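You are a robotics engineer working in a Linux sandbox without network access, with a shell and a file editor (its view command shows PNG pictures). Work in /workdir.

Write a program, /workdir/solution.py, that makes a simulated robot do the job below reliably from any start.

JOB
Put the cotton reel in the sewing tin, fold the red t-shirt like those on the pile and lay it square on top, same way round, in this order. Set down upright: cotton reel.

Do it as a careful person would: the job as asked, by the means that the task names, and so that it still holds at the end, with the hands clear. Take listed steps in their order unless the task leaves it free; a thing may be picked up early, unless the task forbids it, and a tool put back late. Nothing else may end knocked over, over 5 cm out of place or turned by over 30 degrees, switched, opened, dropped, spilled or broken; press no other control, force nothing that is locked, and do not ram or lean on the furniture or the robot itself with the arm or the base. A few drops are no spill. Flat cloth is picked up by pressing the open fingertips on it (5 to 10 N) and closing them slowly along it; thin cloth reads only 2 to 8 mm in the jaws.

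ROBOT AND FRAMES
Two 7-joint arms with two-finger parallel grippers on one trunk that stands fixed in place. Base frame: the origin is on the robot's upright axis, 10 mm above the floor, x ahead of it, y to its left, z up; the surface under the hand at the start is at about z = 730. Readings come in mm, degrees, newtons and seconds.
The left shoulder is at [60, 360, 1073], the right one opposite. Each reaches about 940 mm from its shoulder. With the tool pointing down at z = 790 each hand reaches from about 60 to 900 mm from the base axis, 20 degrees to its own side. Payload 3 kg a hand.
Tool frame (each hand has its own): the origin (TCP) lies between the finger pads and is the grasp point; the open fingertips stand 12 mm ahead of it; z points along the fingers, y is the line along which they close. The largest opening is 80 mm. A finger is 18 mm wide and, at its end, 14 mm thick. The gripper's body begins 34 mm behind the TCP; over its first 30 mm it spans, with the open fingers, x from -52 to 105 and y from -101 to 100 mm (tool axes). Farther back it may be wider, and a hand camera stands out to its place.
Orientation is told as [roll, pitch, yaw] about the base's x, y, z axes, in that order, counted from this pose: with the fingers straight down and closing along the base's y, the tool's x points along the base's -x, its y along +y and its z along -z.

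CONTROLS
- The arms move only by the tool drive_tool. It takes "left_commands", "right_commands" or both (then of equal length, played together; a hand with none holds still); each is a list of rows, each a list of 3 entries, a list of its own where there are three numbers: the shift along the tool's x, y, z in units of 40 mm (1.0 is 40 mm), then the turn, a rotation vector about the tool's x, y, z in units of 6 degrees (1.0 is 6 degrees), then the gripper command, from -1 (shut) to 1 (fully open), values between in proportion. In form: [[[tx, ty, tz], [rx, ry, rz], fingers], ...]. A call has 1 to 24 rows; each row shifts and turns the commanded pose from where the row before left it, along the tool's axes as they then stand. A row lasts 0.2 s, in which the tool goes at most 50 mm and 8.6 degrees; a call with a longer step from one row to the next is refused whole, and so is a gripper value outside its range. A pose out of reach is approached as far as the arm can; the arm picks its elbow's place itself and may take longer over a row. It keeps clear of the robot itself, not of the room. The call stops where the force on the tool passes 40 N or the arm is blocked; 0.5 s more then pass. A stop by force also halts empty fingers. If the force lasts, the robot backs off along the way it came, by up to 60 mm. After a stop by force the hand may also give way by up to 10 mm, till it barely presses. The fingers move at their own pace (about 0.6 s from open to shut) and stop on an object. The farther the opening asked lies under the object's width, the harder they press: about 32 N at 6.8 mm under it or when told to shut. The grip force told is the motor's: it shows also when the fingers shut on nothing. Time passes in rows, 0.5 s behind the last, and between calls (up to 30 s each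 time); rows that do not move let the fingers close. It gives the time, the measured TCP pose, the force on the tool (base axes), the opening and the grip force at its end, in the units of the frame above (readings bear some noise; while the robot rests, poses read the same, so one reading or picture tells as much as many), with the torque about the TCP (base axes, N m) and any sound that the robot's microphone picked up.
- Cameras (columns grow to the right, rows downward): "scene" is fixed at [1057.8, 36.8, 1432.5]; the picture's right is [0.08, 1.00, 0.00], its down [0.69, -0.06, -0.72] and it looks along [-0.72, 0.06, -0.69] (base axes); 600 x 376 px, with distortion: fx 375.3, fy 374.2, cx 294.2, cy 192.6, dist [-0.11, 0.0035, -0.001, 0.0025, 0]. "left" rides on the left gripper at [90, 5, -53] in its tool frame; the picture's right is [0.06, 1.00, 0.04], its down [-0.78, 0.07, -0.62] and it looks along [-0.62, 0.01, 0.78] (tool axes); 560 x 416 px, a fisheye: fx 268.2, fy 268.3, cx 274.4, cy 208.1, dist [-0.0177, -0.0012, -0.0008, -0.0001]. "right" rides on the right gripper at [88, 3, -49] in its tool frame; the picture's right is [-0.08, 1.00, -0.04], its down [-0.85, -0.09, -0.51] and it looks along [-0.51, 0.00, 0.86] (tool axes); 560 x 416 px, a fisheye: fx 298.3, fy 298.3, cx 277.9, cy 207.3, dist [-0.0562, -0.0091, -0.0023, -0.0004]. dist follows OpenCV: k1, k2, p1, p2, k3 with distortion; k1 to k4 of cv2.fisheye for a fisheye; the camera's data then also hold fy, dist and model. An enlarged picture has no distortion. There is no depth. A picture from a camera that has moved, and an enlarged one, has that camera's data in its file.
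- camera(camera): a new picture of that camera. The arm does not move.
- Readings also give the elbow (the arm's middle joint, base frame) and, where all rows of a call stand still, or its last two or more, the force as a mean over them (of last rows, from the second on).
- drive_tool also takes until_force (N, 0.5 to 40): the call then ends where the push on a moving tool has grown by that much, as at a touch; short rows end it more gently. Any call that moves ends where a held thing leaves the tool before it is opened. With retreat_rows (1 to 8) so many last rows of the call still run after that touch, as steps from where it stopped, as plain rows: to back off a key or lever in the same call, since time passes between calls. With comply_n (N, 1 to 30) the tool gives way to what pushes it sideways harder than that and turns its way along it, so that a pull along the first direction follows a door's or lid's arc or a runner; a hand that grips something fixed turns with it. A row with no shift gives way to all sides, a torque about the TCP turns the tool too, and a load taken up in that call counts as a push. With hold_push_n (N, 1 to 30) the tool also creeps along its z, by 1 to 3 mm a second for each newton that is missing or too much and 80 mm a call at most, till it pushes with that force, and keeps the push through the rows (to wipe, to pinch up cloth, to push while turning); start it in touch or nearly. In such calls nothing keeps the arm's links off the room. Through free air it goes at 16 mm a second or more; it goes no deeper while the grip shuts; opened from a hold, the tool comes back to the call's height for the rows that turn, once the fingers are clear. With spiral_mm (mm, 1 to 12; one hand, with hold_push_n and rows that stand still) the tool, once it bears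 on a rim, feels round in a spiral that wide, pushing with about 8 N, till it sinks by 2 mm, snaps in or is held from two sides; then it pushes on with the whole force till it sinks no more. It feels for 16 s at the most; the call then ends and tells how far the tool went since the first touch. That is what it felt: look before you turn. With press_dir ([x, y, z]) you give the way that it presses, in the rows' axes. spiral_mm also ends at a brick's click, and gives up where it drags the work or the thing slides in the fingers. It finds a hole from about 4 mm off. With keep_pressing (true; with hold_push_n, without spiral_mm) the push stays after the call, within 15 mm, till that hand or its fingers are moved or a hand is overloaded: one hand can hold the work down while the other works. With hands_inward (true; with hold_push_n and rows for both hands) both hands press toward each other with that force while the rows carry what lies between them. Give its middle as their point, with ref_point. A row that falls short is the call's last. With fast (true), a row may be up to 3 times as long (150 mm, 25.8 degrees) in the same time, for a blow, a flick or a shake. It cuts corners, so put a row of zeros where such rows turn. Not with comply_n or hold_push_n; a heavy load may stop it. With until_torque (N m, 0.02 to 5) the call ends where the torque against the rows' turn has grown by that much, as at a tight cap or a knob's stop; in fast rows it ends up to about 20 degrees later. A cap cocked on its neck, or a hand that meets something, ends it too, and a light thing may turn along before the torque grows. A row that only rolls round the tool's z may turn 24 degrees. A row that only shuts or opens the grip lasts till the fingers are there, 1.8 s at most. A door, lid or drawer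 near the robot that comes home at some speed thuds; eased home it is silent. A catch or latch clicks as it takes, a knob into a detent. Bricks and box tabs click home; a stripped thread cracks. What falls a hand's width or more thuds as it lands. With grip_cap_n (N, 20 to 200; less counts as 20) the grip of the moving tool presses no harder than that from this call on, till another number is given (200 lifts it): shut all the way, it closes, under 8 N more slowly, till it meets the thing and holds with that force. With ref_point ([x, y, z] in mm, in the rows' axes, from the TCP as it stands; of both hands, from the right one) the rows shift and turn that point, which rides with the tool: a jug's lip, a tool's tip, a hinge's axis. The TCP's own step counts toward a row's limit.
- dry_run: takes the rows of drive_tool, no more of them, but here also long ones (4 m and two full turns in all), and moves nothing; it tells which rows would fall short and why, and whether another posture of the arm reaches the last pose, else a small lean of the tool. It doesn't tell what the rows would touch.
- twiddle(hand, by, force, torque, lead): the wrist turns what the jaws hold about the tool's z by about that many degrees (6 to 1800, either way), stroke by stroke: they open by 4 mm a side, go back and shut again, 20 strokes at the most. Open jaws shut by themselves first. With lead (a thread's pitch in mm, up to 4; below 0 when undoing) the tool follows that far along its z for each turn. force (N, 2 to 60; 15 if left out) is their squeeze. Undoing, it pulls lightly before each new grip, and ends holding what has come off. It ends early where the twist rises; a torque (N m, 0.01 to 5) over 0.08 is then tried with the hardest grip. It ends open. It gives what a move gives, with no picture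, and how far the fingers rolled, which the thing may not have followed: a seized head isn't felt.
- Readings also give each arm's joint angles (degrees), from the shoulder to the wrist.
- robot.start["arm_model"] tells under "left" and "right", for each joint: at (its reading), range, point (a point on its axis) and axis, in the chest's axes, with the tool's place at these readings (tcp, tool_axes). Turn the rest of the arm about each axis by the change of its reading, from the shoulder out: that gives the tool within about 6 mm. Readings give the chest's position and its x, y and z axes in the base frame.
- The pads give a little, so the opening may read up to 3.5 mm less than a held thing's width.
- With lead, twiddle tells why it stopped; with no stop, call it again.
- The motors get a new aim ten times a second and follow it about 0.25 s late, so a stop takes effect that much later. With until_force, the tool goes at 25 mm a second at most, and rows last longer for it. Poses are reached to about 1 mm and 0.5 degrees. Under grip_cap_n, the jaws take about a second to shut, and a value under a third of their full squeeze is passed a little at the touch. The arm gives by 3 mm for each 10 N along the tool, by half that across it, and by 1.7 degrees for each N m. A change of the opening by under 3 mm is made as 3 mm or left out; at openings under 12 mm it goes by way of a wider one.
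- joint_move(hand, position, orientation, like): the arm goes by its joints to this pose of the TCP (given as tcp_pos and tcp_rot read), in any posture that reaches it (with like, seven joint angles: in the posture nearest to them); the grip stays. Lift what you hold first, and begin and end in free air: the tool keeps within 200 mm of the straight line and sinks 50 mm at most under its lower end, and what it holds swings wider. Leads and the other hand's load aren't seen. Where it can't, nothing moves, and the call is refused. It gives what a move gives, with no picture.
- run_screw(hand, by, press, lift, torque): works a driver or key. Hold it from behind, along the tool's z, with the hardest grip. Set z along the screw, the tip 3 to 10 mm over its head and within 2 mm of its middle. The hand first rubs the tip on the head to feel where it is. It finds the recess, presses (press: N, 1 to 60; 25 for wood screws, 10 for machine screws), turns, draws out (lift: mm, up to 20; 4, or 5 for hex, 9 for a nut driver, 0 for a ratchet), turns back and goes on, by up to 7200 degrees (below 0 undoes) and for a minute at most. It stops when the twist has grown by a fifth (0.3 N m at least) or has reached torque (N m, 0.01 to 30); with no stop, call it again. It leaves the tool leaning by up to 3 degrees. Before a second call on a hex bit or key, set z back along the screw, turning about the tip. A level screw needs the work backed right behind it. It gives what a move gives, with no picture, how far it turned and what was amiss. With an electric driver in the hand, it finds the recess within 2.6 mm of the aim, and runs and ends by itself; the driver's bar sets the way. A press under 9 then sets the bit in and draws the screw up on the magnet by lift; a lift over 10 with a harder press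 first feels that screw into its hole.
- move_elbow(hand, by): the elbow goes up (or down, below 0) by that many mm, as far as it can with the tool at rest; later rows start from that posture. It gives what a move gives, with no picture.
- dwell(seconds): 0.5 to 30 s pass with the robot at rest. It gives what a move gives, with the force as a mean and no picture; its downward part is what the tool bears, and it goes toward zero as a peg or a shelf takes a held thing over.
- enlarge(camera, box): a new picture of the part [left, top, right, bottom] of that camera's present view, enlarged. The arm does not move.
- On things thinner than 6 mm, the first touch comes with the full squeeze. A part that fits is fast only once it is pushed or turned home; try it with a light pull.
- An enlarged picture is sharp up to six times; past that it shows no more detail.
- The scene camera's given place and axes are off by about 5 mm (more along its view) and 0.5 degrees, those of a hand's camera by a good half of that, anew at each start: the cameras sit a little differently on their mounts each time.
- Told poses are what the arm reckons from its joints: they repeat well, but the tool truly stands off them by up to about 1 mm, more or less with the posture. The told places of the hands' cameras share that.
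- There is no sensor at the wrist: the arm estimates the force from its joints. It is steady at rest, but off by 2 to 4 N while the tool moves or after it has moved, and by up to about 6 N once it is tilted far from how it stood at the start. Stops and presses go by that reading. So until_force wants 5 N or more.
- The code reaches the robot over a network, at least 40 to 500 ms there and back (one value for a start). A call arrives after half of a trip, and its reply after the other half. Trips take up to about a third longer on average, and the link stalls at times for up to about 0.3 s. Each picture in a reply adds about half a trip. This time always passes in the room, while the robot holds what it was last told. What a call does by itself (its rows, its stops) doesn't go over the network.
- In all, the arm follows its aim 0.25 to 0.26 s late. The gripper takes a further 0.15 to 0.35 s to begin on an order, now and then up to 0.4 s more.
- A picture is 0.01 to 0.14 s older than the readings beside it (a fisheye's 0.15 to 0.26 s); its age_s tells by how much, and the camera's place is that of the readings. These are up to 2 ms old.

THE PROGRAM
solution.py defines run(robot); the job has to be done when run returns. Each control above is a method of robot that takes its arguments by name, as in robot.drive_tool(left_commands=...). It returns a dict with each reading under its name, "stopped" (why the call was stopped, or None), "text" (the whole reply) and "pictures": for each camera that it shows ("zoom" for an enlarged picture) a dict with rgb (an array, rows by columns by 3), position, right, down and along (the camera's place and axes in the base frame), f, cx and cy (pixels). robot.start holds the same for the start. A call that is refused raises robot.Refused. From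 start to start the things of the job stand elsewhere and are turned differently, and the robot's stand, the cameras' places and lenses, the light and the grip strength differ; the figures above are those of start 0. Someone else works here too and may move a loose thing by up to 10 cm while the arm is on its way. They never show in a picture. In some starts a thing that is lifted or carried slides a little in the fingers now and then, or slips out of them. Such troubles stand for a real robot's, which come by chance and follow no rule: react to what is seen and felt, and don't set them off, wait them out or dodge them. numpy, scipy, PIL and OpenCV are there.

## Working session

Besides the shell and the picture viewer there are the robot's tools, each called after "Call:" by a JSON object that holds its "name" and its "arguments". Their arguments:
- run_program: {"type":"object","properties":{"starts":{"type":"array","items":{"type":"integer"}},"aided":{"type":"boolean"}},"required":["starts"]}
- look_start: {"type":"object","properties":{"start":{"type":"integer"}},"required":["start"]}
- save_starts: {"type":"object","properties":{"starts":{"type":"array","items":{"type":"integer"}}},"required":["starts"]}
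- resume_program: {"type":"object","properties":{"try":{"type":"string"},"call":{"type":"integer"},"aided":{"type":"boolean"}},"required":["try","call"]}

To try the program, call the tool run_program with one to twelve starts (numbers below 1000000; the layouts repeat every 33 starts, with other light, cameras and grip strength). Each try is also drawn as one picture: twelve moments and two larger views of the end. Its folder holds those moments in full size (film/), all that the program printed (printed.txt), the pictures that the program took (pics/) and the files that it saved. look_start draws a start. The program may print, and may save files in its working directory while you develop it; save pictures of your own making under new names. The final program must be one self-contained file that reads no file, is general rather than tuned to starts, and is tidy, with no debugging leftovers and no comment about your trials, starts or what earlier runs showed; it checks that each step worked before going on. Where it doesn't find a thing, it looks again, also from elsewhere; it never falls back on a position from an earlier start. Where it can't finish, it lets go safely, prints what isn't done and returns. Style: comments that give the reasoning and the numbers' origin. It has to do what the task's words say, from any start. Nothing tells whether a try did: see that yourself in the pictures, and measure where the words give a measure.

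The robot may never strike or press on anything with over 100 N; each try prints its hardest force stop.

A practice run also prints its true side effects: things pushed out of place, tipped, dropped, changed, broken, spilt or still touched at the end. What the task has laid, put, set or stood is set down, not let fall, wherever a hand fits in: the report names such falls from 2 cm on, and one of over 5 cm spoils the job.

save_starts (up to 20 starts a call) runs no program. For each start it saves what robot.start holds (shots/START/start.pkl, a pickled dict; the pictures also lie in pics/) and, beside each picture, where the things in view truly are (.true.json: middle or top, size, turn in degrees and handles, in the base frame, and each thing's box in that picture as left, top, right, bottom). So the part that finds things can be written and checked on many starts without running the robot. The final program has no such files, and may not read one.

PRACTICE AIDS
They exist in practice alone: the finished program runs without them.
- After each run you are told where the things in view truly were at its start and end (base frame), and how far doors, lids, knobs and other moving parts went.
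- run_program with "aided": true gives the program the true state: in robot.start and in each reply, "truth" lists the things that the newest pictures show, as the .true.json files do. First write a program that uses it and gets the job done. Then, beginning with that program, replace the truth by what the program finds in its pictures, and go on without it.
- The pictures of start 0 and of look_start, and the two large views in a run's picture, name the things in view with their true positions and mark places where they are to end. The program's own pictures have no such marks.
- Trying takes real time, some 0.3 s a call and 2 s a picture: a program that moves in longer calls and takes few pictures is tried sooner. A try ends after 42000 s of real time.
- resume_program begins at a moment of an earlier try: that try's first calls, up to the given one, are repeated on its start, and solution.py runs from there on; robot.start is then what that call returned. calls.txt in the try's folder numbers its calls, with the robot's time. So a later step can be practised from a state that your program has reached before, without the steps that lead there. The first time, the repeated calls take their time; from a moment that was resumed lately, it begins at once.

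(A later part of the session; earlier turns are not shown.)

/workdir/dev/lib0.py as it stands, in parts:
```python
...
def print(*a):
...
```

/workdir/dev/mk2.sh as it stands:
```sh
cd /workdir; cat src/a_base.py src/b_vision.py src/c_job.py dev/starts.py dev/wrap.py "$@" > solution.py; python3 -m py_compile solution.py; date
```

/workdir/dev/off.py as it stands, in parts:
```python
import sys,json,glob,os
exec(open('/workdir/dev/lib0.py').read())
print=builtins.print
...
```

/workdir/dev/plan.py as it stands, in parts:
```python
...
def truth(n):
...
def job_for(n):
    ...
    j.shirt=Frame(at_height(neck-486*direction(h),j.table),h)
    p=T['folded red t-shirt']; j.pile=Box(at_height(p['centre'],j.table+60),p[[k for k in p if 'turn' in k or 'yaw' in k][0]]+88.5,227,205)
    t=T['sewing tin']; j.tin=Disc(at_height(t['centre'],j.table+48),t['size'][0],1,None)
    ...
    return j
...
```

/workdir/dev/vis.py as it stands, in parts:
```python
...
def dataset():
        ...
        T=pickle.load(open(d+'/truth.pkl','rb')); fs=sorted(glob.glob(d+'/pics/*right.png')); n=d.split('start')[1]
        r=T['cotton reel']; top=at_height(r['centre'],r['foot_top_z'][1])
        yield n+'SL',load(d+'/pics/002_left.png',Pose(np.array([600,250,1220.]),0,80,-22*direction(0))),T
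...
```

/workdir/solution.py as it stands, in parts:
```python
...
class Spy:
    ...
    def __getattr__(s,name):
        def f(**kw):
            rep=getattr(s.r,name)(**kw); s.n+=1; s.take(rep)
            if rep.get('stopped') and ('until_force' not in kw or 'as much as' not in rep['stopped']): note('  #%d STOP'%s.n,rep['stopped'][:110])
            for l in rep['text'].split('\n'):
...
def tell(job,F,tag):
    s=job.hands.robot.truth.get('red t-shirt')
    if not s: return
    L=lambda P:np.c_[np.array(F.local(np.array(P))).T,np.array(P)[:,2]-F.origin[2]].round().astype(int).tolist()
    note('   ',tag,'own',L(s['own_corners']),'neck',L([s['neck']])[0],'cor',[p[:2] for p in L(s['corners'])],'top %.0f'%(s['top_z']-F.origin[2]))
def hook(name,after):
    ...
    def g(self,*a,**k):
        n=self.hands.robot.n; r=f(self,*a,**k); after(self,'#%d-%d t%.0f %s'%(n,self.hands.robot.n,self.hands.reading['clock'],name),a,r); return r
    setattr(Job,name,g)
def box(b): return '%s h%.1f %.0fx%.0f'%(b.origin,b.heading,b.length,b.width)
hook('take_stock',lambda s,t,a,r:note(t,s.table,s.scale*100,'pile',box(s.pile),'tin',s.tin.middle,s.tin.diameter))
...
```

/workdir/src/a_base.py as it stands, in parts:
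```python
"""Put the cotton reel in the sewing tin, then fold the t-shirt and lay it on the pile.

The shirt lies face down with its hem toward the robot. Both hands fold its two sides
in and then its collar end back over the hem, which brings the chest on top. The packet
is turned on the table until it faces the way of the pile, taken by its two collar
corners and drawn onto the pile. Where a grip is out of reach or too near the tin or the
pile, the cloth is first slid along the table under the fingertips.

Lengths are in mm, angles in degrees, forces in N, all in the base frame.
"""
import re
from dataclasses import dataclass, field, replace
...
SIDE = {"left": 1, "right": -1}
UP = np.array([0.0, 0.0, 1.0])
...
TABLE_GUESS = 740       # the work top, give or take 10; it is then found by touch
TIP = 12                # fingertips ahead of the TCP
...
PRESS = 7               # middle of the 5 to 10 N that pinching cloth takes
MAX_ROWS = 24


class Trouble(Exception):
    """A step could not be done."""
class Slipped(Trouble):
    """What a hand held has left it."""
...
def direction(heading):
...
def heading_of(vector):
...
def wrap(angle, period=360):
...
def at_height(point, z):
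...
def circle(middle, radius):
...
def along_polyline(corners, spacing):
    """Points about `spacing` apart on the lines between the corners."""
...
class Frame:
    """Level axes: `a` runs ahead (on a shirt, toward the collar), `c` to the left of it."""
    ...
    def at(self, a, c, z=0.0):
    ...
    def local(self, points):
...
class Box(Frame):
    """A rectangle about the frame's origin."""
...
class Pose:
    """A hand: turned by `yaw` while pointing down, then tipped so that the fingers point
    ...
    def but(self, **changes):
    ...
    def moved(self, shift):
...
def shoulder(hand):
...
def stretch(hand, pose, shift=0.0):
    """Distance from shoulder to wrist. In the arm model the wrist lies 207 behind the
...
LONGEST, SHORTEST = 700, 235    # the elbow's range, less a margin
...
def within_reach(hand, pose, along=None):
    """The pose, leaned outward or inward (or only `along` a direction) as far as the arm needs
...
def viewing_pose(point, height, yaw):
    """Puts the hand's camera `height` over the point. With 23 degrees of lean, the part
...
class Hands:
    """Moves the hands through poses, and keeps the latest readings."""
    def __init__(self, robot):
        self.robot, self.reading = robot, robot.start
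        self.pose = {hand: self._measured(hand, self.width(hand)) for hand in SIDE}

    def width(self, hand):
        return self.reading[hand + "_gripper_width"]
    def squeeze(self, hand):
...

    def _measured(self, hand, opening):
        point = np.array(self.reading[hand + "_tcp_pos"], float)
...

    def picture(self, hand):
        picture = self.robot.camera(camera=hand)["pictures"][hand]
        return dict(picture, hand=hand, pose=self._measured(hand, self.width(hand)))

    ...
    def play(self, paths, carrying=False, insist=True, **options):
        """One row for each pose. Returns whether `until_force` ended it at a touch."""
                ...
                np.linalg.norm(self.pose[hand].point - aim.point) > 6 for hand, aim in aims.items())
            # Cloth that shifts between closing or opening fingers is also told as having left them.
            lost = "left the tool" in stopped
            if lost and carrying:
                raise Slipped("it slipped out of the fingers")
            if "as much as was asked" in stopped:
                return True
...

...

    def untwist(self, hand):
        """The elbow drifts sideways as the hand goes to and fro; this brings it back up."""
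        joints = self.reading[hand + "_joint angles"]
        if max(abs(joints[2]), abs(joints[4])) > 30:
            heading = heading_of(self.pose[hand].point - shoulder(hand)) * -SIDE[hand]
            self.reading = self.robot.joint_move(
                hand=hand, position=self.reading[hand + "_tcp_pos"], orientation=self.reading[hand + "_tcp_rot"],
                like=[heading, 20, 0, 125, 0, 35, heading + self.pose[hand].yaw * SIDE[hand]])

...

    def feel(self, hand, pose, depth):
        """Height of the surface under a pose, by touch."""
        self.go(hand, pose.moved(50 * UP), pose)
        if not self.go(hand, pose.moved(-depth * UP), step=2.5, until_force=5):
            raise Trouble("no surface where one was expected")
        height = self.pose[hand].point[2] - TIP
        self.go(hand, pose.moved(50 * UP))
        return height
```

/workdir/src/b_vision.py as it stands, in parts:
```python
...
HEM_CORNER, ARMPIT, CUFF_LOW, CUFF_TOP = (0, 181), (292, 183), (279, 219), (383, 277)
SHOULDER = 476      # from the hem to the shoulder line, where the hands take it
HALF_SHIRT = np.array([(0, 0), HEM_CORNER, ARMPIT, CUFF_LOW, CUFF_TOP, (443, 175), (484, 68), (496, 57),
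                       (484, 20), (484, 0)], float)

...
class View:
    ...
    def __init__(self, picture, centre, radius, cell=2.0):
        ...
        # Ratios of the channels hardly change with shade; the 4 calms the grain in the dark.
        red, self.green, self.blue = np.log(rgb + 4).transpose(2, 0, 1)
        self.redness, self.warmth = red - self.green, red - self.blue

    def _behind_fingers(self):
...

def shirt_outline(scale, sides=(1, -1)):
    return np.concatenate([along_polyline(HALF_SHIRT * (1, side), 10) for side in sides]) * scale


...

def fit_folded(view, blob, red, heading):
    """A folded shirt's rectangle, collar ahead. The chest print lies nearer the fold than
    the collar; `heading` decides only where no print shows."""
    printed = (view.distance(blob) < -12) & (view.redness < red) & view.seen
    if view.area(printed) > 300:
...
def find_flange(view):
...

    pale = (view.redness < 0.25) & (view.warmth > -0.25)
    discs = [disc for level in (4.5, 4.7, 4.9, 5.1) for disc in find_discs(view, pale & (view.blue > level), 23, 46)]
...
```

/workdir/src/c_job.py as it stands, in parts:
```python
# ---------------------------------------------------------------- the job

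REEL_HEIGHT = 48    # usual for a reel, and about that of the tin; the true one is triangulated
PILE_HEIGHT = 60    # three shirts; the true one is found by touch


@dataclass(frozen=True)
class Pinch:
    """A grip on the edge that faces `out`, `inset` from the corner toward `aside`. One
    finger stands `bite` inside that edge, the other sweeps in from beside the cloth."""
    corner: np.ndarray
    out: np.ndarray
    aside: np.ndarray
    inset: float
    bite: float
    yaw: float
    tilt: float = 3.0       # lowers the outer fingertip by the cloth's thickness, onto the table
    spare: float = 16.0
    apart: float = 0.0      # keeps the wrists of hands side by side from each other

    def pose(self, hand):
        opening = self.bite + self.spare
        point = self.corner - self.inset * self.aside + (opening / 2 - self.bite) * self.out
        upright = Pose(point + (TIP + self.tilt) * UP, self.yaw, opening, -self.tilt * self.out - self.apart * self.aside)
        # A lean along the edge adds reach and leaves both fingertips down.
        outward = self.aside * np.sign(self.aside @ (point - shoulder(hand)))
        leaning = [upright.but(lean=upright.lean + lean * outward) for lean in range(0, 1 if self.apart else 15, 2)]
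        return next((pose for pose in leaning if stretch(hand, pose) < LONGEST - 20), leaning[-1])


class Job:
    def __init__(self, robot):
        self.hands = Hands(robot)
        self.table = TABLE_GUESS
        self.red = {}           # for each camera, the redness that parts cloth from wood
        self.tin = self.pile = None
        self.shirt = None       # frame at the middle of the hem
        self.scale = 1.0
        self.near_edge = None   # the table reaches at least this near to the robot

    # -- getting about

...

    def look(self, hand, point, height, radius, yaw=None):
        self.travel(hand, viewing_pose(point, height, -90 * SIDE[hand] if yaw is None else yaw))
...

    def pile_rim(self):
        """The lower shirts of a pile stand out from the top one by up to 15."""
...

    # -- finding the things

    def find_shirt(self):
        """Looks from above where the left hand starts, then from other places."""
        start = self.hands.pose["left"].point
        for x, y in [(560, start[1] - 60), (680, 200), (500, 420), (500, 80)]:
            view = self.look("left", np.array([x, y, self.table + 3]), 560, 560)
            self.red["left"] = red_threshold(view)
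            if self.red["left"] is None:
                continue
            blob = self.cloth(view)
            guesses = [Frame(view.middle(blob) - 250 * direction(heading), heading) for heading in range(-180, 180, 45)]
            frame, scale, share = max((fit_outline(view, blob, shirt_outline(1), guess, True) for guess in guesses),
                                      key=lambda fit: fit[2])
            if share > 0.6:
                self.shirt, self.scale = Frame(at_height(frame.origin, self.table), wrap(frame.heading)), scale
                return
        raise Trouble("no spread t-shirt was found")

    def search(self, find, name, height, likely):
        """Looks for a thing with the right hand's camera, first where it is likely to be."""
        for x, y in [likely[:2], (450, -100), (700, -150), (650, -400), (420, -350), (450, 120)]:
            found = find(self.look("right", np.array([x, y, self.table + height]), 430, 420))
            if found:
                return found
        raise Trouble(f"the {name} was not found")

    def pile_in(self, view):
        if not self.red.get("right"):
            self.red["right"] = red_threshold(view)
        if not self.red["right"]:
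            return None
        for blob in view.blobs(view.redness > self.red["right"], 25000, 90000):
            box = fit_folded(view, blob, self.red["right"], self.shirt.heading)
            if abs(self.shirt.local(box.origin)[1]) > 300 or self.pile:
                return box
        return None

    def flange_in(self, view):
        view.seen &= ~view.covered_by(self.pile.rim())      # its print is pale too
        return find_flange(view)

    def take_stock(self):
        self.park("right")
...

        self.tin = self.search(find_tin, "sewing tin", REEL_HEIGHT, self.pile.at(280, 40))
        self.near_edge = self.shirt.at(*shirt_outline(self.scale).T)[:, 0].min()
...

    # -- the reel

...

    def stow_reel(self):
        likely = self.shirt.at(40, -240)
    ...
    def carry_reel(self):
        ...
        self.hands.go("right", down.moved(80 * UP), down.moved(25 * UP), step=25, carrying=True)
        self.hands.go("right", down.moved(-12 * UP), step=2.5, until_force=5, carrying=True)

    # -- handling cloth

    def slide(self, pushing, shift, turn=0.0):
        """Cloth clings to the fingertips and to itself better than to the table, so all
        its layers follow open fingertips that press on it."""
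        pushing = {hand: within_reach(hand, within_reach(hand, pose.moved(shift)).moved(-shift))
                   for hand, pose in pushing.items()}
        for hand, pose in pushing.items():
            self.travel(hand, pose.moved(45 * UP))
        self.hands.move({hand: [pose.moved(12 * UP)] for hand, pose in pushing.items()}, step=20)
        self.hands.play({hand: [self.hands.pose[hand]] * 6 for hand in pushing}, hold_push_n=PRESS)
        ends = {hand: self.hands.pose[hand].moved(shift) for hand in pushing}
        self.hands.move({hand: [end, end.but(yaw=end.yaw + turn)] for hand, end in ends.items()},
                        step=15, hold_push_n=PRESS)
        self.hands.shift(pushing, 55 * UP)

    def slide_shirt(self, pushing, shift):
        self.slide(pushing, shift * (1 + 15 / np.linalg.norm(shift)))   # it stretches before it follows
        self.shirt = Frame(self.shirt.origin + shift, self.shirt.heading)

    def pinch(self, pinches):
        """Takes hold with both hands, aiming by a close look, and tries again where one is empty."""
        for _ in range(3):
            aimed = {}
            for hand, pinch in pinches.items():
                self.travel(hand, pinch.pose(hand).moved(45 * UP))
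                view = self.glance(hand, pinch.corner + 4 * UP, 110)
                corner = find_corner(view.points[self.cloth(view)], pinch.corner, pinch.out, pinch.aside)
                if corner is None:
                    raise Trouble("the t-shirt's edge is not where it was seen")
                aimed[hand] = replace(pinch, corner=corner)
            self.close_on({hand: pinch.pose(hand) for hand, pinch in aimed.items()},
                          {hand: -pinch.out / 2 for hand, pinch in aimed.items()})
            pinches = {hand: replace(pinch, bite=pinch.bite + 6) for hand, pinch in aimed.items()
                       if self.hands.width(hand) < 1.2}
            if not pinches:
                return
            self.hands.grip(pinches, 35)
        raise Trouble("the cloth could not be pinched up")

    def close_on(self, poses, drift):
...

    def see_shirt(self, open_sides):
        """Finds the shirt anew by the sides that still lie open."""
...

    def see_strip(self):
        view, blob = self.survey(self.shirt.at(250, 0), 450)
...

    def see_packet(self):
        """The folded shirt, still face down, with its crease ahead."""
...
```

```bash
cd /workdir && python3 - <<'E'
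import sys; sys.path.insert(0,'/workdir/dev'); from ed import *
f='a_base.py'
s=open('src/'+f).read(); i=s.index('import re')
open('src/'+f,'w').write('''"""Put the cotton reel in the sewing tin, then fold the t-shirt and lay it on the pile.

The shirt lies face down with its hem toward the robot. Both hands fold its two sides in
and its hem up to the neck. The packet is turned half round on the table, lifted by the
corners of its crease and draped onto the pile, which turns it over: chest up, collar
away from the robot. Where a grip is out of reach or too near the tin or the pile, the
cloth is first slid along the table under the fingertips.

Lengths are in mm, angles in degrees, forces in N, all in the base frame.
"""
'''+s[i:])
sub(f,'''MAX_ROWS = 24
''','''EMPTY = 1.2             # cloth reads 2 to 8 in the jaws
MAX_ROWS = 24
''','''        self.pose = {hand: self._measured(hand, self.width(hand)) for hand in SIDE}
''','''        self.pose = {hand: self._measured(hand, self.width(hand)) for hand in SIDE}
        self.mark()
''','''        picture = self.robot.camera(camera=hand)''','''        self.reading = self.robot.dwell(seconds=0.5)    # the arm lags, and so does the picture
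        picture = self.robot.camera(camera=hand)''',
'''            # Cloth that shifts between closing or opening fingers is also told as having left them.
            lost = "left the tool" in stopped
            if lost and carrying:
                raise Slipped("it slipped out of the fingers")
''','''            for hand, path in part.items():
                self.trail[hand] += path[:done]
            # Cloth that only shifts between the fingers is also told as having left them.
            lost = "left the tool" in stopped
            if carrying and not all(self.holds(hand) for hand in part):
                raise Slipped("it slipped out of the fingers")
''','''    def _measured(self''','''    def holds(self, hand):
        return self.pose[hand].opening == 0 and self.width(hand) > EMPTY

    def _measured(self''','''    def untwist(self''','''    def mark(self):
        self.trail = {hand: [pose] for hand, pose in self.pose.items()}

    def retrace(self):
        """Both hands go back the way they came since the mark."""
        self.move({hand: trail[::-1] for hand, trail in self.trail.items()})

    def untwist(self''','abs(joints[4])) > 30','abs(joints[4])) > 20')
fn(f,'feel','''    def feel(self, hand, pose, depth):
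        """Height of the surface under a pose. The force estimate can feign a touch, so two must agree."""
        self.go(hand, pose.moved(50 * UP), pose)
        heights = [np.inf]
        while len(heights) < 7 and self.go(hand, pose.moved(-depth * UP), step=2.5, until_force=5):
            heights.append(self.pose[hand].point[2] - TIP)
            if abs(heights[-1] - heights[-2]) < 1.5:
                self.go(hand, pose.moved(50 * UP))
                return heights[-1]
            self.shift([hand], 10 * UP)
        raise Trouble("no surface where one was expected")
''')
f='b_vision.py'
sub(f,'''        red, self.green, self.blue = np.log(rgb + 4).transpose(2, 0, 1)
        self.redness, self.warmth = red - self.green, red - self.blue
''','''        self.red, self.green, self.blue = np.log(rgb + 4).transpose(2, 0, 1)
        self.warmth = self.red - self.blue
        # Wood also has more red than green, but unlike the cloth it is yellowish too.
        self.redness = self.red - self.green - (self.green - self.blue) / 2
''','pale = (view.redness < 0.25)','pale = (view.red - view.green < 0.25)',
'def fit_folded(view, blob, red, heading):','def fit_folded(view, blob, heading):',
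'''    printed = (view.distance(blob) < -12) & (view.redness < red) & view.seen''','''    printed = (view.distance(blob) < -12) & (view.green > np.median(view.green[blob]) + 0.7) & view.seen''')
fn(f,'red_threshold','''def red_patches(view, least):
    """Patches of red cloth of at least that area, largest first. Cameras and light differ, so the
    level is set between the cloth and the wood round it, nearer the wood as sheen pales the cloth."""
    warm = view.redness[view.seen & (view.warmth > 0.3) & (view.red > 3.7)]
    if warm.size < 500:
        return []
    wood, cloth = np.percentile(warm, [15, 95])
    for _ in range(3):
        blobs = view.blobs(view.redness > wood + 0.42 * (cloth - wood), least)
        if not blobs:
            return []
        cloth, wood = np.median(view.redness[blobs[0]]), np.median(view.redness[view.around(blobs[0], 8, 40)])
    return blobs if cloth - wood > 0.15 else []


def match_height(pictures, centre, radius, heights):
    """The height at which two pictures of a level, patterned surface agree best."""
    def agreement(z):
        first, second = (View(picture, at_height(centre, z), radius) for picture in pictures)
        both = first.seen & second.seen
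        return np.corrcoef(first.green[both], second.green[both])[0, 1]

    return max(heights, key=agreement)
''')
fn(f,'find_corner','''def find_edge(points, guess, out):
    """How far toward `out` from a guess the cloth ends, over a finger's width."""
    a, c = Frame(guess, heading_of(out)).local(points)
    band = a[(np.abs(c) < 10) & (np.abs(a) < 90)]
    if len(band) < 20:
        raise Trouble("the t-shirt's edge is not where it should be")
    return np.percentile(band, 99)


def find_corner(points, guess, out, aside):
    """Where the cloth's edges facing `out` and `aside` meet near a guess. They are
    taken 24 from the corner, which may itself be round."""
    for first, second in [(out, aside), (aside, out)] * 3:
        guess = guess + first * find_edge(points, guess - 24 * second, first)
    return guess
''')
sub(f,'''def shirt_outline(scale, sides=(1, -1)):
    return np.concatenate([along_polyline(HALF_SHIRT * (1, side), 10) for side in sides]) * scale''','''def shirt_outline(scale):
    return np.concatenate([along_polyline(HALF_SHIRT * (1, side), 10) for side in (1, -1)]) * scale''',
'''SHOULDER = 476      # from the hem to the shoulder line, where the hands take it
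''','''NECK = 484
''','(484, 20), (484, 0)]','(NECK, 20), (NECK, 0)]')

s=open('src/c_job.py').read()
reel=s[s.index('    # -- the reel'):s.index('    # -- handling cloth')]
about=s[s.index('    def pile_rim(self):'):s.index('    # -- finding the things')]
travel=s[s.index('    # -- getting about'):s.index('    def look(self')]
open('src/c_job.py','w').write('''# ---------------------------------------------------------------- the job

REEL_HEIGHT = 48    # usual for a reel, and about that of the tin; the true one is triangulated
PILE_HEIGHT = 60    # three shirts; the true one is triangulated too
FOLD_ROOM = 10      # a side fold is round, and so ends about that far inside its line
TAPER = 20          # deeper flaps at the hem stay shut while the packet hangs, and hidden under the chest
# How much cloth a pinch gathers. More layers need more, or the lowest stays behind.
CUFF_BITE, CORNER_BITE, HEM_BITE, CREASE_BITE = 18, 26, 30, 26
HEM_OVER = 12
END_LEAN = -22
END_HEIGHT = 42


@dataclass(frozen=True)
class Pinch:
    """A grip on the edge that faces `out`, `inset` from its corner toward `aside` (with no inset,
    anywhere on that edge). One finger stands `bite` inside the edge. The other sweeps in from
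    beside the cloth, so that it also takes the lowest layer."""
    corner: np.ndarray
    out: np.ndarray
    aside: np.ndarray
    inset: float
    bite: float
    yaw: float
    tilt: float = 3.0       # lowers the outer fingertip by the cloth's thickness, onto the table

    def fitted(self, cloth):
        if self.inset:
            return replace(self, corner=find_corner(cloth, self.corner, self.out, self.aside))
        return replace(self, corner=self.corner + self.out * find_edge(cloth, self.corner, self.out))

    def pose(self, hand):
        opening = self.bite + 16
        point = self.corner - self.inset * self.aside + (opening / 2 - self.bite) * self.out
        upright = Pose(point + (TIP + self.tilt) * UP, self.yaw, opening, -self.tilt * self.out)
        # A lean along the edge adds reach and leaves both fingertips down.
        outward = self.aside * np.sign(self.aside @ (point - shoulder(hand)))
        leaning = [upright.but(lean=upright.lean + lean * outward) for lean in range(0, 15 if self.tilt < 4 else 5, 2)]
        return next((pose for pose in leaning if stretch(hand, pose) < LONGEST - 20), leaning[-1])


def poses_of(pinches):
    return {hand: pinch.pose(hand) for hand, pinch in pinches.items()}


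class Job:
    def __init__(self, robot):
        self.hands = Hands(robot)
        self.table = TABLE_GUESS
        self.near_edge = None   # the table reaches at least this near to the robot
        self.tin = self.pile = None
        self.shirt = None       # frame at the middle of the hem
        self.scale = 1.0
        self.packet = None      # the folded shirt, still face down, with its crease ahead

'''+travel+'''    def look(self, hand, point, height, radius):
        self.travel(hand, viewing_pose(point, height, -90 * SIDE[hand]))
        self.hands.untwist(hand)
        return self.glance(hand, point, radius)

    def glance(self, hand, point, radius):
        return View(self.hands.picture(hand), point, radius, max(1.0, radius / 250))

    def cloth(self, view):
        """The shirt in a view: the largest red patch that is not the pile."""
        if self.pile:
            rim = self.pile_rim()
            view.seen &= ~view.covered_by(np.concatenate([rim, rim + (self.table - rim[0, 2]) * UP]))
        blobs = red_patches(view, 1500)
        if not blobs:
            raise Trouble("the t-shirt is not to be seen")
        return blobs[0]

    def survey(self, point, height):
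        """The cloth from above, with the left hand's camera."""
        rise = self.table + 280 - self.hands.pose["left"].point[2]
        if rise > 0:
            self.hands.shift(["left"], rise * UP)   # lets the right hand out from under that arm
        self.park("right")
        view = self.look("left", at_height(point, self.table + 4), height, 0.85 * height)
        return view, self.cloth(view)

'''+about+'''    # -- finding the things

    def find_shirt(self):
        """Looks from above where the left hand starts, then from other places."""
        start = self.hands.robot.start["left_tcp_pos"]
        for x, y in [(560, start[1] - 60), (680, 200), (500, 420), (500, 80)]:
            view = self.look("left", np.array([x, y, self.table + 3]), 560, 560)
            for blob in red_patches(view, 15000)[:1]:
                guesses = [Frame(view.middle(blob) - 250 * direction(heading), heading)
                           for heading in range(-180, 180, 45)]
                fits = [fit_outline(view, blob, shirt_outline(1), guess, True) for guess in guesses]
                frame, self.scale, share = max(fits, key=lambda fit: fit[2])
                if share > 0.6:
                    self.shirt = Frame(at_height(frame.origin, self.table), wrap(frame.heading))
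                    return
        raise Trouble("no spread t-shirt was found")

    def search(self, find, name, height, likely):
        """Looks for a thing with the right hand's camera, first where it is likely to be."""
        for x, y in [likely[:2], (450, -100), (700, -150), (650, -400), (420, -350), (450, 120)]:
            found = find(self.look("right", np.array([x, y, self.table + height]), 430, 420))
            if found:
                return found
        raise Trouble(f"the {name} was not found")

    def pile_in(self, view):
        """A red patch of a folded shirt's size, well beside the loose one or where it was seen before."""
        for blob in red_patches(view, 25000):
            middle = view.middle(blob)
            placed = np.linalg.norm((middle - self.pile.origin)[:2]) < 130 if self.pile \\
                else abs(self.shirt.local(middle)[1]) > 300
            if placed and view.area(blob) < 90000:
                return fit_folded(view, blob, self.shirt.heading)
        return None

    def flange_in(self, view):
        view.seen &= ~view.covered_by(self.pile.rim())      # its print is pale too
        return find_flange(view)

    def top_of_pile(self, likely):
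        """The rectangle of the uppermost shirt, at the height of its print. From straight
        above it hides the lower ones; its outline lies half its thickness, 10, under its top."""
        rough = self.search(self.pile_in, "pile", PILE_HEIGHT, likely)
        pictures = [self.look("right", rough.at(a, 0), 320, 10).picture for a in (140, 0)]
        top = match_height(pictures, rough.at(-15, 0), 80, self.table + np.arange(10.0, 130.0))
        box = self.pile_in(View(pictures[1], at_height(rough.origin, top - 10), 260, 1.0))
        if not box:
            raise Trouble("the pile was not found again")
        return Box(box.at(0, 0, 10), box.heading, box.length, box.width)

    def take_stock(self):
        self.park("right")
        self.find_shirt()
        # Between the sleeve and the hem's corner there is bare table.
        self.table = self.hands.feel("left", Pose(self.shirt.at(170, 215, 50), self.shirt.heading - 90), 70)
        self.find_shirt()
        self.near_edge = self.shirt.at(*shirt_outline(self.scale).T)[:, 0].min()
        self.park("left")
        self.pile = self.top_of_pile(self.shirt.at(80, -460))
        self.tin = self.search(find_tin, "sewing tin", REEL_HEIGHT, self.pile.at(280, 40))

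'''+reel+'''    # -- handling cloth

    def slide(self, pushing, shift, turn=0.0):
        """Cloth clings to the fingertips and to itself better than to the table, so all
        its layers follow fingertips that press on it."""
        pushing = {hand: within_reach(hand, within_reach(hand, pose.moved(shift)).moved(-shift))
                   for hand, pose in pushing.items()}
        for hand, pose in pushing.items():
            self.travel(hand, pose.moved(45 * UP))
        self.hands.move({hand: [pose.moved(10 * UP)] for hand, pose in pushing.items()}, step=20)
        self.hands.play({hand: [self.hands.pose[hand]] * 8 for hand in pushing}, hold_push_n=PRESS)
        ends = {hand: self.hands.pose[hand].moved(shift) for hand in pushing}
        self.hands.move({hand: [end, end.but(yaw=end.yaw + turn)] for hand, end in ends.items()},
                        step=15, hold_push_n=PRESS)
        self.hands.shift(pushing, 55 * UP)

    def slide_shirt(self, pushing, shift):
        self.slide(pushing, shift * (1 + 15 / np.linalg.norm(shift)))   # it stretches before it follows
        self.shirt = Frame(self.shirt.origin + shift, self.shirt.heading)

    def pinch(self, pinches):
        """Takes hold with both hands, aiming by a close look, and tries again where one is empty."""
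        for _ in range(4):
            aimed = {}
            for hand, pinch in pinches.items():
                self.travel(hand, pinch.pose(hand).moved(45 * UP))
                view = self.glance(hand, pinch.corner + 4 * UP, 110)
                aimed[hand] = pinch.fitted(view.points[self.cloth(view)])
            self.close_on(aimed)
            pinches = {hand: replace(pinch, bite=pinch.bite + 4, inset=1.2 * pinch.inset)
                       for hand, pinch in aimed.items() if not self.hands.holds(hand)}
            if not pinches:
                self.hands.mark()
                return
            self.hands.grip(pinches, 35)
        raise Trouble("the cloth could not be pinched up")

    def close_on(self, pinches):
        """Presses the fingertips down and shuts them slowly. The hand goes inward by half of what
        they shut, a row later since the fingers lag, so that the inner finger stays in its place."""
        poses = poses_of(pinches)
        self.hands.move({hand: [pose.moved(30 * UP), pose.moved(5 * UP)] for hand, pose in poses.items()}, step=20)
        rows = int(max(pose.opening for pose in poses.values()) / 5.5)
        paths = {}
        for hand, pinch in pinches.items():
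            pose = self.hands.pose[hand]
            # Orders under 3 mm are left out, so the last 12 are shut in one.
            openings = [pose.opening] * 5 + list(np.linspace(pose.opening, 12, rows)) + [0] * 3
            paths[hand] = [pose.moved(pinch.out * (max(before, 3) - pose.opening) / 2).but(opening=now)
                           for before, now in zip(openings, openings[1:])]
        self.hands.play(paths, hold_push_n=PRESS)
        # Shut while pressing, the fingers may stop short of their full squeeze. The pleat
        # stays between them while they are eased a little and shut anew.
        weak = [hand for hand in pinches if self.hands.squeeze(hand) < 14]
        self.hands.grip(weak, 7)
        self.hands.grip(weak, 0)

    def carry(self, routes, step=22):
        """Where the cloth leaves one hand, the other lays it back as it was."""
        try:
            self.hands.move(routes, step=step, carrying=True)
        except Trouble:
            self.hands.retrace()
            raise

    def between_hands(self, heading):
        middle = np.mean([pose.point for pose in self.hands.pose.values()], axis=0)
        return Frame(at_height(middle, self.table), heading)

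    def abreast(self, frame, stations, wider=0):
        """Routes of the hands side by side through stations (a, z, lean ahead), as far apart as
        they are now. They lean apart by 6 degrees, which keeps the wrists from each other."""
        half = np.linalg.norm(self.hands.pose["left"].point - self.hands.pose["right"].point) / 2 + wider / 2
        return {hand: [within_reach(hand, Pose(frame.at(a, side * half, z), frame.heading - 90 * side, 0,
                                               lean * frame.ahead - 6 * side * frame.left), frame.ahead)
                       for a, z, lean in stations] for hand, side in SIDE.items()}

    def let_go(self, onward):
        """Opens, then goes on a little, so that the trailing fingers brush the edge flat."""
        self.hands.grip(SIDE, 40)
        self.hands.shift(SIDE, 25 * onward + 4 * UP, 30 * onward + 40 * UP, step=20)

    def set_down(self):
        """Lowers whatever the hands hold till it is borne, lets go and lifts them off."""
        holding = {hand: pose for hand, pose in self.hands.pose.items() if self.hands.holds(hand)}
        self.hands.move({hand: [pose.but(point=at_height(pose.point, self.table + TIP + 10))]
                         for hand, pose in holding.items()}, step=5, until_force=6)
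        self.hands.grip(SIDE, 50)
        self.hands.shift([hand for hand in SIDE if self.hands.pose[hand].point[2] < self.table + 140], 55 * UP)

    def persist(self, step, *arguments):
        """Each step begins with a look, so one that goes wrong can be begun anew."""
        for _ in range(2):
            try:
                return step(*arguments)
            except Trouble:
                self.set_down()
        return step(*arguments)

    # -- the sides

    def see_shirt(self, open_sides):
        """Finds the shirt anew by its middle and the sides that still lie open; returns its points."""
        view, blob = self.survey(self.shirt.at(250, 45 * sum(open_sides)), 540)
        outline = shirt_outline(self.scale)
        outline = outline[np.isin(np.sign(outline[:, 1]), open_sides) | (np.abs(outline[:, 1]) < 70)]
        guesses = self.shirt, Frame(self.shirt.origin + at_height(view.middle(blob) - view.middle(view.seen | True), 0),
                                    self.shirt.heading)
        frame, _, share = max((fit_outline(view, blob, outline, guess) for guess in guesses), key=lambda fit: fit[2])
        if share < 0.4:
            raise Trouble("the t-shirt has lost its shape")
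        self.shirt = frame
        return view.points[blob]

    def both_ends(self, toward):
        """Where to press on a shirt with folded sides. Cloth can be pulled but not pushed, so the
        left hand is near the side that leads; the right one has to stay off the pile."""
        shirt = self.shirt
        return {"left": Pose(shirt.at(345, 55 * toward, TIP + 6), shirt.heading - 160, 20),
                "right": Pose(shirt.at(55, 20 + 30 * toward, TIP + 4), shirt.heading + 180, 20)}

    def side_pinches(self, side):
        """Left hand at the cuff, right hand at the hem's corner, cameras away from the robot."""
        shirt = self.shirt
        low, top, hem = (shirt.at(a * self.scale, side * c * self.scale) for a, c in (CUFF_LOW, CUFF_TOP, HEM_CORNER))
        cuff = heading_of(top - low)
        return {"left": Pinch(top, direction(cuff + 90 * side), direction(cuff), 35, CUFF_BITE, cuff - 180),
                "right": Pinch(hem, side * shirt.left, -shirt.ahead, 18, CORNER_BITE, shirt.heading + 180)}

    def bring_side_in_reach(self, side, open_sides):
        for attempt in range(5):
            cloth = self.see_shirt(open_sides)
            pinches, shirt = self.side_pinches(side), self.shirt
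            if side > 0:
                # The strip that is left should end up between the arms.
                pushing, aim = self.both_ends(-1), min(0, 150 - shirt.at(NECK, 0)[1]) * direction(90)
            else:
                pushing, aim = {"left": Pose(shirt.at(260, 150 - 7 * attempt, TIP + 3), shirt.heading - 70, 50)}, 0.0
            shift = self.least_shift(poses_of(pinches), pushing, cloth, aim,
                                     pinches["right"].corner[0] - self.near_edge + 15)
            if not shift.any():
                return pinches, cloth
            self.slide_shirt(pushing, shift)
        raise Trouble("the t-shirt could not be slid into reach")

    def stroke_out(self, hand, pinch, lacking):
        """A corner that is turned over lies as far inside the outline as it lacks outside. Shut
        fingertips, 7 over the table and so just over the flat cloth, push it back out."""
        outward = lacking / np.linalg.norm(lacking)
        end = within_reach(hand, Pose(pinch.corner + (TIP + 7) * UP, pinch.yaw, 0))
        end = end.moved(np.sin(np.radians(np.linalg.norm(end.lean))) * 10 * UP)     # a leaning tip's edge hangs lower
        begin = end.moved(-2 * lacking - 30 * outward)
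        self.travel(hand, begin.moved(45 * UP))
        self.hands.go(hand, begin, end, step=12)
        self.hands.shift([hand], 55 * UP)

    def spread_side(self, side, open_sides):
        """Brings a side into reach and its corners flat; returns the pinches for it."""
        for attempt in range(3):
            pinches, cloth = self.bring_side_in_reach(side, open_sides)
            lacks = {hand: at_height(pinch.corner - cloth[np.linalg.norm(cloth - pinch.corner, axis=1).argmin()], 0)
                     for hand, pinch in pinches.items()}
            turned = [hand for hand in SIDE if np.linalg.norm(lacks[hand]) > 25]
            if not turned or attempt == 2:
                break
            self.stroke_out(turned[0], pinches[turned[0]], lacks[turned[0]])
        if "left" in turned:
            # A sleeve that is tucked under ends up inside the fold anyway: it is taken as it lies.
            shirt = self.shirt
            pinches["left"] = Pinch(shirt.at(360 * self.scale, side * 230), side * shirt.left, shirt.ahead, 0,
                                    CORNER_BITE, shirt.heading - 180).fitted(cloth)
        return pinches

    def fold_arc(self, hand, side):
        """Takes a pinched edge over to its mirror image in the fold line. The arc lies between
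        a half circle, which would drag the shirt, and a triangle, which would let the flap sag."""
        pose = self.hands.pose[hand]
        a, c = self.shirt.local(pose.point)
        line = side * (self.pile.width / 2 + FOLD_ROOM - (TAPER if hand == "right" else 0))
        twist = 2 * wrap(self.shirt.heading - pose.yaw, 180)
        arc = []
        for share in np.linspace(0, 1, 15)[1:]:
            across = (np.cos(np.pi * share) + 1 - 2 * share) / 2
            rise = 0.85 * (np.sin(np.pi * share) + 1 - abs(1 - 2 * share)) / 2
            point = self.shirt.at(a, line + (c - line) * across, TIP + 3 + abs(c - line) * rise + 14 * share)
            lean = (1 - share) * pose.lean + 25 * share * side * self.shirt.left
            arc.append(within_reach(hand, Pose(point, pose.yaw + twist * share, 0, lean)))
        return arc

    def fold_side(self, side, still_open):
        self.pinch(self.spread_side(side, [side] + still_open))
        self.carry({hand: self.fold_arc(hand, side) for hand in SIDE}, step=42)
        self.let_go(-side * self.shirt.left)
        cloth = self.see_shirt(still_open)
        if np.percentile(side * self.shirt.local(cloth)[1], 99.5) > self.pile.width / 2 + 35:
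            raise Trouble("a side of the t-shirt did not stay folded")

    # -- the half fold

    def end_pinches(self, box, end, bite, tilt):
        """Hands side by side, cameras outward, at the corners of a box's far (1) or near (-1) end."""
        return {hand: Pinch(at_height(box.at(end * box.length / 2, side * (box.width / 2 - 10)), self.table),
                            end * box.ahead, side * box.left, 17, bite, box.heading - 90 * side, tilt)
                for hand, side in SIDE.items()}

    def see_strip(self):
        view, blob = self.survey(self.shirt.at(250, 0), 450)
        strip = fit_box(view, blob, self.shirt.heading)
        self.shirt = Frame(at_height(strip.at(-strip.length / 2, 0), self.table), strip.heading)
        return strip, view.points[blob]

    def bring_hem_in_reach(self):
        for _ in range(5):
            strip, cloth = self.see_strip()
            pinches = {hand: pinch.fitted(cloth) for hand, pinch in self.end_pinches(strip, -1, HEM_BITE, 5).items()}
            shift = self.least_shift(poses_of(pinches), {}, cloth, back=0)
            if not shift.any():
                return pinches
            self.slide_shirt(self.both_ends(np.sign(shift @ strip.left)), shift)
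        raise Trouble("the t-shirt could not be slid into reach")

    def fold_in_half(self):
        self.pinch(self.bring_hem_in_reach())
        held = self.between_hands(self.shirt.heading)
        # The strip is first drawn nearer, till the right hand reaches its neck upright.
        length, back = NECK * self.scale - HEM_BITE, 0
        while stretch("right", Pose(held.at(length - back - 25, -95, 45), 90)) > LONGEST \\
                and held.at(-back, 0)[0] > max(200, self.near_edge - 170):
            back += 10
        self.carry(self.abreast(held, [(0, 35, 0), (-back, 45, 0)], wider=6))
        self.hands.mark()
        held = Frame(held.at(-back, 0), held.heading)
        # A half circle about the crease to be; from its top the neck is in view.
        self.carry(self.abreast(held, [(40, 110, 0), (120, 170, 0), (220, 200, 0)]))
        view = self.glance("left", held.at(length - 40, 0, 3), 220)
        a, c = held.local(view.points[self.cloth(view)])
        landing = np.percentile(a[np.abs(c) < 80], 99.8) - HEM_BITE - 16 + HEM_OVER
        self.carry(self.abreast(held, [(landing - 120, 170, 0), (landing - 50, 110, -5), (landing - 16, 62, -10),
                                       (landing, 38, -15)]))
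        self.let_go(held.ahead)
        self.packet = Frame(held.at(landing - 95, 0), held.heading + 180)

    def see_packet(self):
        """The packet is longer than wide, which tells its heading within a quarter turn either way."""
        view, blob = self.survey(self.packet.origin, 380)
        box = fit_box(view, blob, self.packet.heading)
        if box.width > box.length:
            box = fit_box(view, blob, self.packet.heading + wrap(box.heading + 90 - self.packet.heading, 180))
        self.packet = Box(at_height(box.origin, self.table), wrap(box.heading), box.length, box.width)
        if box.length > self.pile.length + 60 or box.width > self.pile.width + 45:
            raise Trouble("the t-shirt did not stay folded")
        return view.points[blob]

    def fold(self):
        if abs(self.shirt.heading) > 45 or abs(self.pile.heading) > 45:
            raise Trouble("the collars do not point away from the robot")
        self.persist(self.fold_side, -1, [1])
        self.persist(self.fold_side, 1, [])
        self.persist(self.fold_in_half)
        self.see_packet()

    # -- onto the pile

    def turn_packet(self):
        """Turns the crease away from the robot and into reach; returns the pinches for it."""
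        for _ in range(7):
            cloth = self.see_packet()
            packet = self.packet
            # In quarter turns, so that a look tells how far it followed. The hands make up for the last 15.
            whole = wrap(self.pile.heading - 3 - packet.heading)
            turn = np.clip(whole, -100, 100) if abs(whole) > 15 else 0.0
            goal = Box(packet.origin, wrap(packet.heading + (whole if turn else 0)), packet.length, packet.width)
            pinches = self.end_pinches(goal, 1, CREASE_BITE, 9)
            if turn:
                shift = self.least_shift(poses_of(pinches), {},
                                         circle(packet.origin, np.hypot(packet.length, packet.width) / 2), room=25)
            else:
                pinches = {hand: pinch.fitted(cloth) for hand, pinch in pinches.items()}
                shift = self.least_shift(poses_of(pinches), {}, cloth)
                if not shift.any():
                    return pinches
            self.slide({"left": Pose(packet.at(0, 0, TIP + 10), -80 - turn / 2)}, 1.1 * shift, 1.05 * turn)
            self.packet = Frame(packet.origin + shift, packet.heading + 0.7 * turn)
        raise Trouble("the folded t-shirt could not be turned")

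    def lift_packet(self):
        """Peels the packet up from its crease, over its open end, till it hangs free."""
        self.pinch(self.turn_packet())
        self.carry(self.abreast(self.between_hands(self.packet.heading),
                                [(-10, 70, 0), (-55, 170, 0), (-130, 250, 0), (-150, 335, 0)], wider=6))

    def lay_on_pile(self):
        self.park("left")
        pile = self.pile = self.top_of_pile(self.pile.origin)
        self.persist(self.lift_packet)
        # The collar comes down on the far edge; the hands then go round it toward the near one.
        far, near = pile.length / 2 + 25, CREASE_BITE - pile.length / 2
        self.carry(self.abreast(pile, [(0, 275, 0), (far, 275, 0)]))
        self.hands.move(self.abreast(pile, [(far, 205, 0), (far - 50, 190, END_LEAN / 4), (far - 120, 140, END_LEAN / 2),
                                            (near + 42, 85, END_LEAN), (near + 16, 55, END_LEAN),
                                            (near, END_HEIGHT, END_LEAN)]), step=22)
        self.let_go(-pile.ahead)
        self.hands.shift(SIDE, 40 * UP)
        self.park("left")
        self.check_pile()

    def check_pile(self):
        pile, top = self.pile, self.top_of_pile(self.pile.origin)
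        self.park("right")
        a, c = pile.local(top.rim())
        off = np.abs([a.max() - pile.length / 2, a.min() + pile.length / 2,
                      c.max() - pile.width / 2, c.min() + pile.width / 2]).max()
        if top.origin[2] < pile.origin[2] + 5 or abs(wrap(top.heading - pile.heading)) > 45:
            raise Trouble("the t-shirt does not lie on the pile like the others")
        if off > 25:    # the task's tolerance
            raise Trouble(f"the t-shirt lies {off:.0f} mm off an edge of the pile")


def run(robot):
    job = Job(robot)
    steps = [(job.take_stock, "find the things"), (job.stow_reel, "put the cotton reel in the sewing tin"),
             (job.fold, "fold the t-shirt"), (job.lay_on_pile, "lay it square on the pile")]
    try:
        while steps:
            steps[0][0]()
            steps.pop(0)
    except (Trouble, robot.Refused) as trouble:
        print(f"Not done: {'; '.join(what for _, what in steps)}. Reason: {trouble}.")
        try:
            job.set_down()
        except (Trouble, robot.Refused) as further:
            print(f"The hands could not be cleared: {further}.")
    else:
        print("Done: the reel stands in the tin and the folded t-shirt lies on the pile.")
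''')
sub('c_job.py','''        guesses = self.shirt, Frame(self.shirt.origin + at_height(view.middle(blob) - view.middle(view.seen | True), 0),
                                    self.shirt.heading)
''','''        guesses = self.shirt, Frame(self.shirt.origin + at_height(view.middle(blob) - middle, 0), self.shirt.heading)
''','''        view, blob = self.survey(self.shirt.at(250, 45 * sum(open_sides)), 540)''','''        middle = self.shirt.at(250, 45 * sum(open_sides))
        view, blob = self.survey(middle, 540)''')
E
cat > dev/wrap.py <<'E'

# ---- dev
import builtins,traceback,time,random
from PIL import Image
np.set_printoptions(suppress=True,precision=0,linewidth=200)
VARY={}
def note(*a):
    with open('log.txt','a') as f: builtins.print(*[round(x,1) if isinstance(x,float) else x for x in a],file=f)
def _ti(self,*a):
    Exception.__init__(self,*a); note('  TROUBLE',str(a[0])[:100],[f.name for f in traceback.extract_stack() if f.name not in('g','play','move','go','_ti','persist','run','<dictcomp>')][-3:])
Trouble.__init__=_ti
class Spy:
    def __init__(s,r): s.r=r; s.start=r.start; s.Refused=r.Refused; s.n=0; s.truth={}; s.take(r.start)
    def take(s,rep):
        for t in rep.get('truth') or []:
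            k=t['name']+('_top' if 'top' in t else '')
            if k.startswith('folded') and k in s.truth and s.truth[k]['centre'][2]>t['centre'][2]+8: continue
            s.truth[k]=t
    def __getattr__(s,name):
        def f(**kw):
            rep=getattr(s.r,name)(**kw); s.n+=1; s.take(rep)
            if rep.get('stopped') and ('until_force' not in kw or 'as much as' not in rep['stopped']): note('  #%d STOP'%s.n,rep['stopped'][8:100])
            for l in rep['text'].split('\n'):
                if 'out of reach' in l: note('  #%d SHORT'%s.n,l[:1],l[l.find('(row'):][:80],*[np.array(rep[h+'_joint angles']) for h in SIDE])
            return rep
        return f
def tell(job,F,tag):
    s=job.hands.robot.truth.get('red t-shirt')
    if not s: return
    L=lambda P:np.c_[np.array(F.local(np.array(P))).T,np.array(P)[:,2]-F.origin[2]].round().astype(int).tolist()
    note('   ',tag,'own',L(s['own_corners']),'neck',L([s['neck']])[0],'cor',[p[:2] for p in L(s['corners'])],'top %.0f'%(s['top_z']-F.origin[2]))
def hook(name,after,before=None):
    f=getattr(Job,name)
    def g(self,*a,**k):
        if before: before(self,a)
        n=self.hands.robot.n; r=f(self,*a,**k); after(self,'#%d-%d t%.0f %s'%(n,self.hands.robot.n,self.hands.reading['clock'],name),a,r); return r
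    setattr(Job,name,g)
def box(b): return '%s h%.1f %.0fx%.0f'%(b.origin,b.heading,b.length,b.width)
def flat(s,name,F,L,W):
    a,c=np.meshgrid(np.arange(L/2,-L/2,-1.),np.arange(W/2,-W/2,-1.),indexing='ij'); p=s.last.picture
    u,v,_=project(p,F.at(a,c)); im=cv2.remap(np.asarray(p['rgb']),u.astype('f'),v.astype('f'),cv2.INTER_CUBIC)
    Image.fromarray(np.clip(im*(200/np.percentile(im[...,0],90)),0,255).astype('uint8')).save('o_%s_%03d.png'%(name,s.hands.robot.n))
def true_pile(s):
    p=s.hands.robot.truth.get('folded red t-shirt')
    return Frame(at_height(p['centre'],p['foot_top_z'][1]),p['yaw']+90) if p else s.pile
def on_top(s,t,a,r):
    F=true_pile(s) or r; note(t,box(r),'rel',np.array(F.local(r.origin)),'%.0f %.1f'%(r.origin[2]-F.origin[2],r.heading-F.heading))
    flat(s,'pile',Frame(at_height(F.origin,r.origin[2]-10),F.heading),320,300)
hook('glance',lambda s,t,a,r:setattr(s,'last',r))
hook('take_stock',lambda s,t,a,r:note(t,s.table,s.hands.robot.truth.get('sewing tin',{}).get('foot_top_z'),s.scale*100,'tin',s.tin.middle,s.tin.diameter))
hook('top_of_pile',on_top)
hook('stow_reel',lambda s,t,a,r:note(t))
hook('slide',lambda s,t,a,r:note(t,*a[1:]))
hook('stroke_out',lambda s,t,a,r:note(t,a[0],a[2]))
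hook('close_on',lambda s,t,a,r:note(t,*['%s w%.1f g%.0f z%.0f%s'%(h[0],s.hands.width(h),s.hands.squeeze(h),s.hands.pose[h].point[2]-s.table,'' if s.hands.holds(h) else ' MISS') for h in a[0]]))
hook('see_shirt',lambda s,t,a,r:(note(t,a[0],s.shirt.origin,s.shirt.heading),flat(s,'shirt%d'%len(a[0]),Frame(s.shirt.at(245,0,4),s.shirt.heading),540,600)))
hook('see_strip',lambda s,t,a,r:(note(t,box(r[0])),tell(s,r[0],'STRIP'),flat(s,'strip',r[0],540,260)))
hook('see_packet',lambda s,t,a,r:(note(t,box(s.packet)),tell(s,s.packet,'PACK'),flat(s,'packet',s.packet,300,260)))
def snap(job,P,rad=200):
    c=job.hands.robot.start['pictures']['scene']; d=P-c['position']; x,y=d@c['right']/(d@c['along']),d@c['down']/(d@c['along']); g=1+c['dist'][0]*(x*x+y*y)
    u,v=c['cx']+c['f']*x*g,c['cy']+c['fy']*y*g; r=rad*c['f']/np.linalg.norm(d); H,W=c['rgb'].shape[:2]
    try: job.hands.robot.enlarge(camera='scene',box=[int(max(0,u-r)),int(max(0,v-.7*r)),int(min(W,u+r)),int(min(H,v+.7*r))])
    except Exception: pass
hook('check_pile',lambda *a:0,lambda s,a:(snap(s,s.pile.origin),tell(s,true_pile(s),'END')))
whole=run
def run(robot):
    t0=time.time(); rnd=random.Random(str(robot.start['pictures']['left']['position'])+str(VARY))
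    P={k:rnd.choice(v) for k,v in VARY.items()}; globals().update(P); note('P',*['%s=%s'%kv for kv in P.items()])
    try: whole(Spy(robot))
    except Exception as e: note('FAIL',repr(e)[:200],[f.name+':%d'%f.lineno for f in traceback.extract_tb(e.__traceback__) if f.name!='g'][2:])
    note('real',time.time()-t0)
E
echo "VARY=dict(END_LEAN=[-22,0],END_HEIGHT=[42,34])" > dev/m_all.py
bash dev/mk2.sh dev/m_all.py; python3 -m pyflakes solution.py 2>&1 | head; cat dev/vis.py
```

```text
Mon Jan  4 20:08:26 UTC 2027
python3.13: No module named pyflakes
import json,glob,pickle,time,sys
exec(open('/workdir/src/a_base.py').read()+open('/workdir/src/b_vision.py').read())
from PIL import Image
def load(f,pose=None):
    c=json.load(open(f.replace('.png','.json'))); c['rgb']=np.array(Image.open(f).convert('RGB')); c['pose']=pose; return c
def dataset():
    for i in range(200):
        try: s=pickle.load(open(f'/workdir/shots/{i}/start.pkl','rb'))
        except OSError: continue
        T={}
        for c in ('scene','left','right'):
            for t in json.load(open(f'/workdir/shots/{i}/pics/000_{c}.true.json'))['things']:
                if 'top' not in t: T[t['name']]=t
        for h in SIDE: yield f'{i}{h[0]}',dict(s['pictures'][h],pose=Pose(np.array(s[h+'_tcp_pos']),0)),T
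    for d in sorted(glob.glob('/workdir/runs/017_start*')):
        T=pickle.load(open(d+'/truth.pkl','rb')); fs=sorted(glob.glob(d+'/pics/*right.png')); n=d.split('start')[1]
        r=T['cotton reel']; top=at_height(r['centre'],r['foot_top_z'][1])
        yield n+'SL',load(d+'/pics/002_left.png',Pose(np.array([600,250,1220.]),0,80,-22*direction(0))),T
        yield n+'SR',load(fs[1],Pose(np.array([560,-200,1170.]),0,80,-22*direction(0))),T
        yield n+'C',load(fs[3],Pose(top+50*UP,0)),T
        t=at_height(T['sewing tin']['centre'],top[2]+5)
        yield n+'T',load(fs[6],Pose(t+100*UP,0,50)),dict(T,**{'cotton reel':dict(r,centre=t,foot_top_z=[r['foot_top_z'][0],t[2]])})
```

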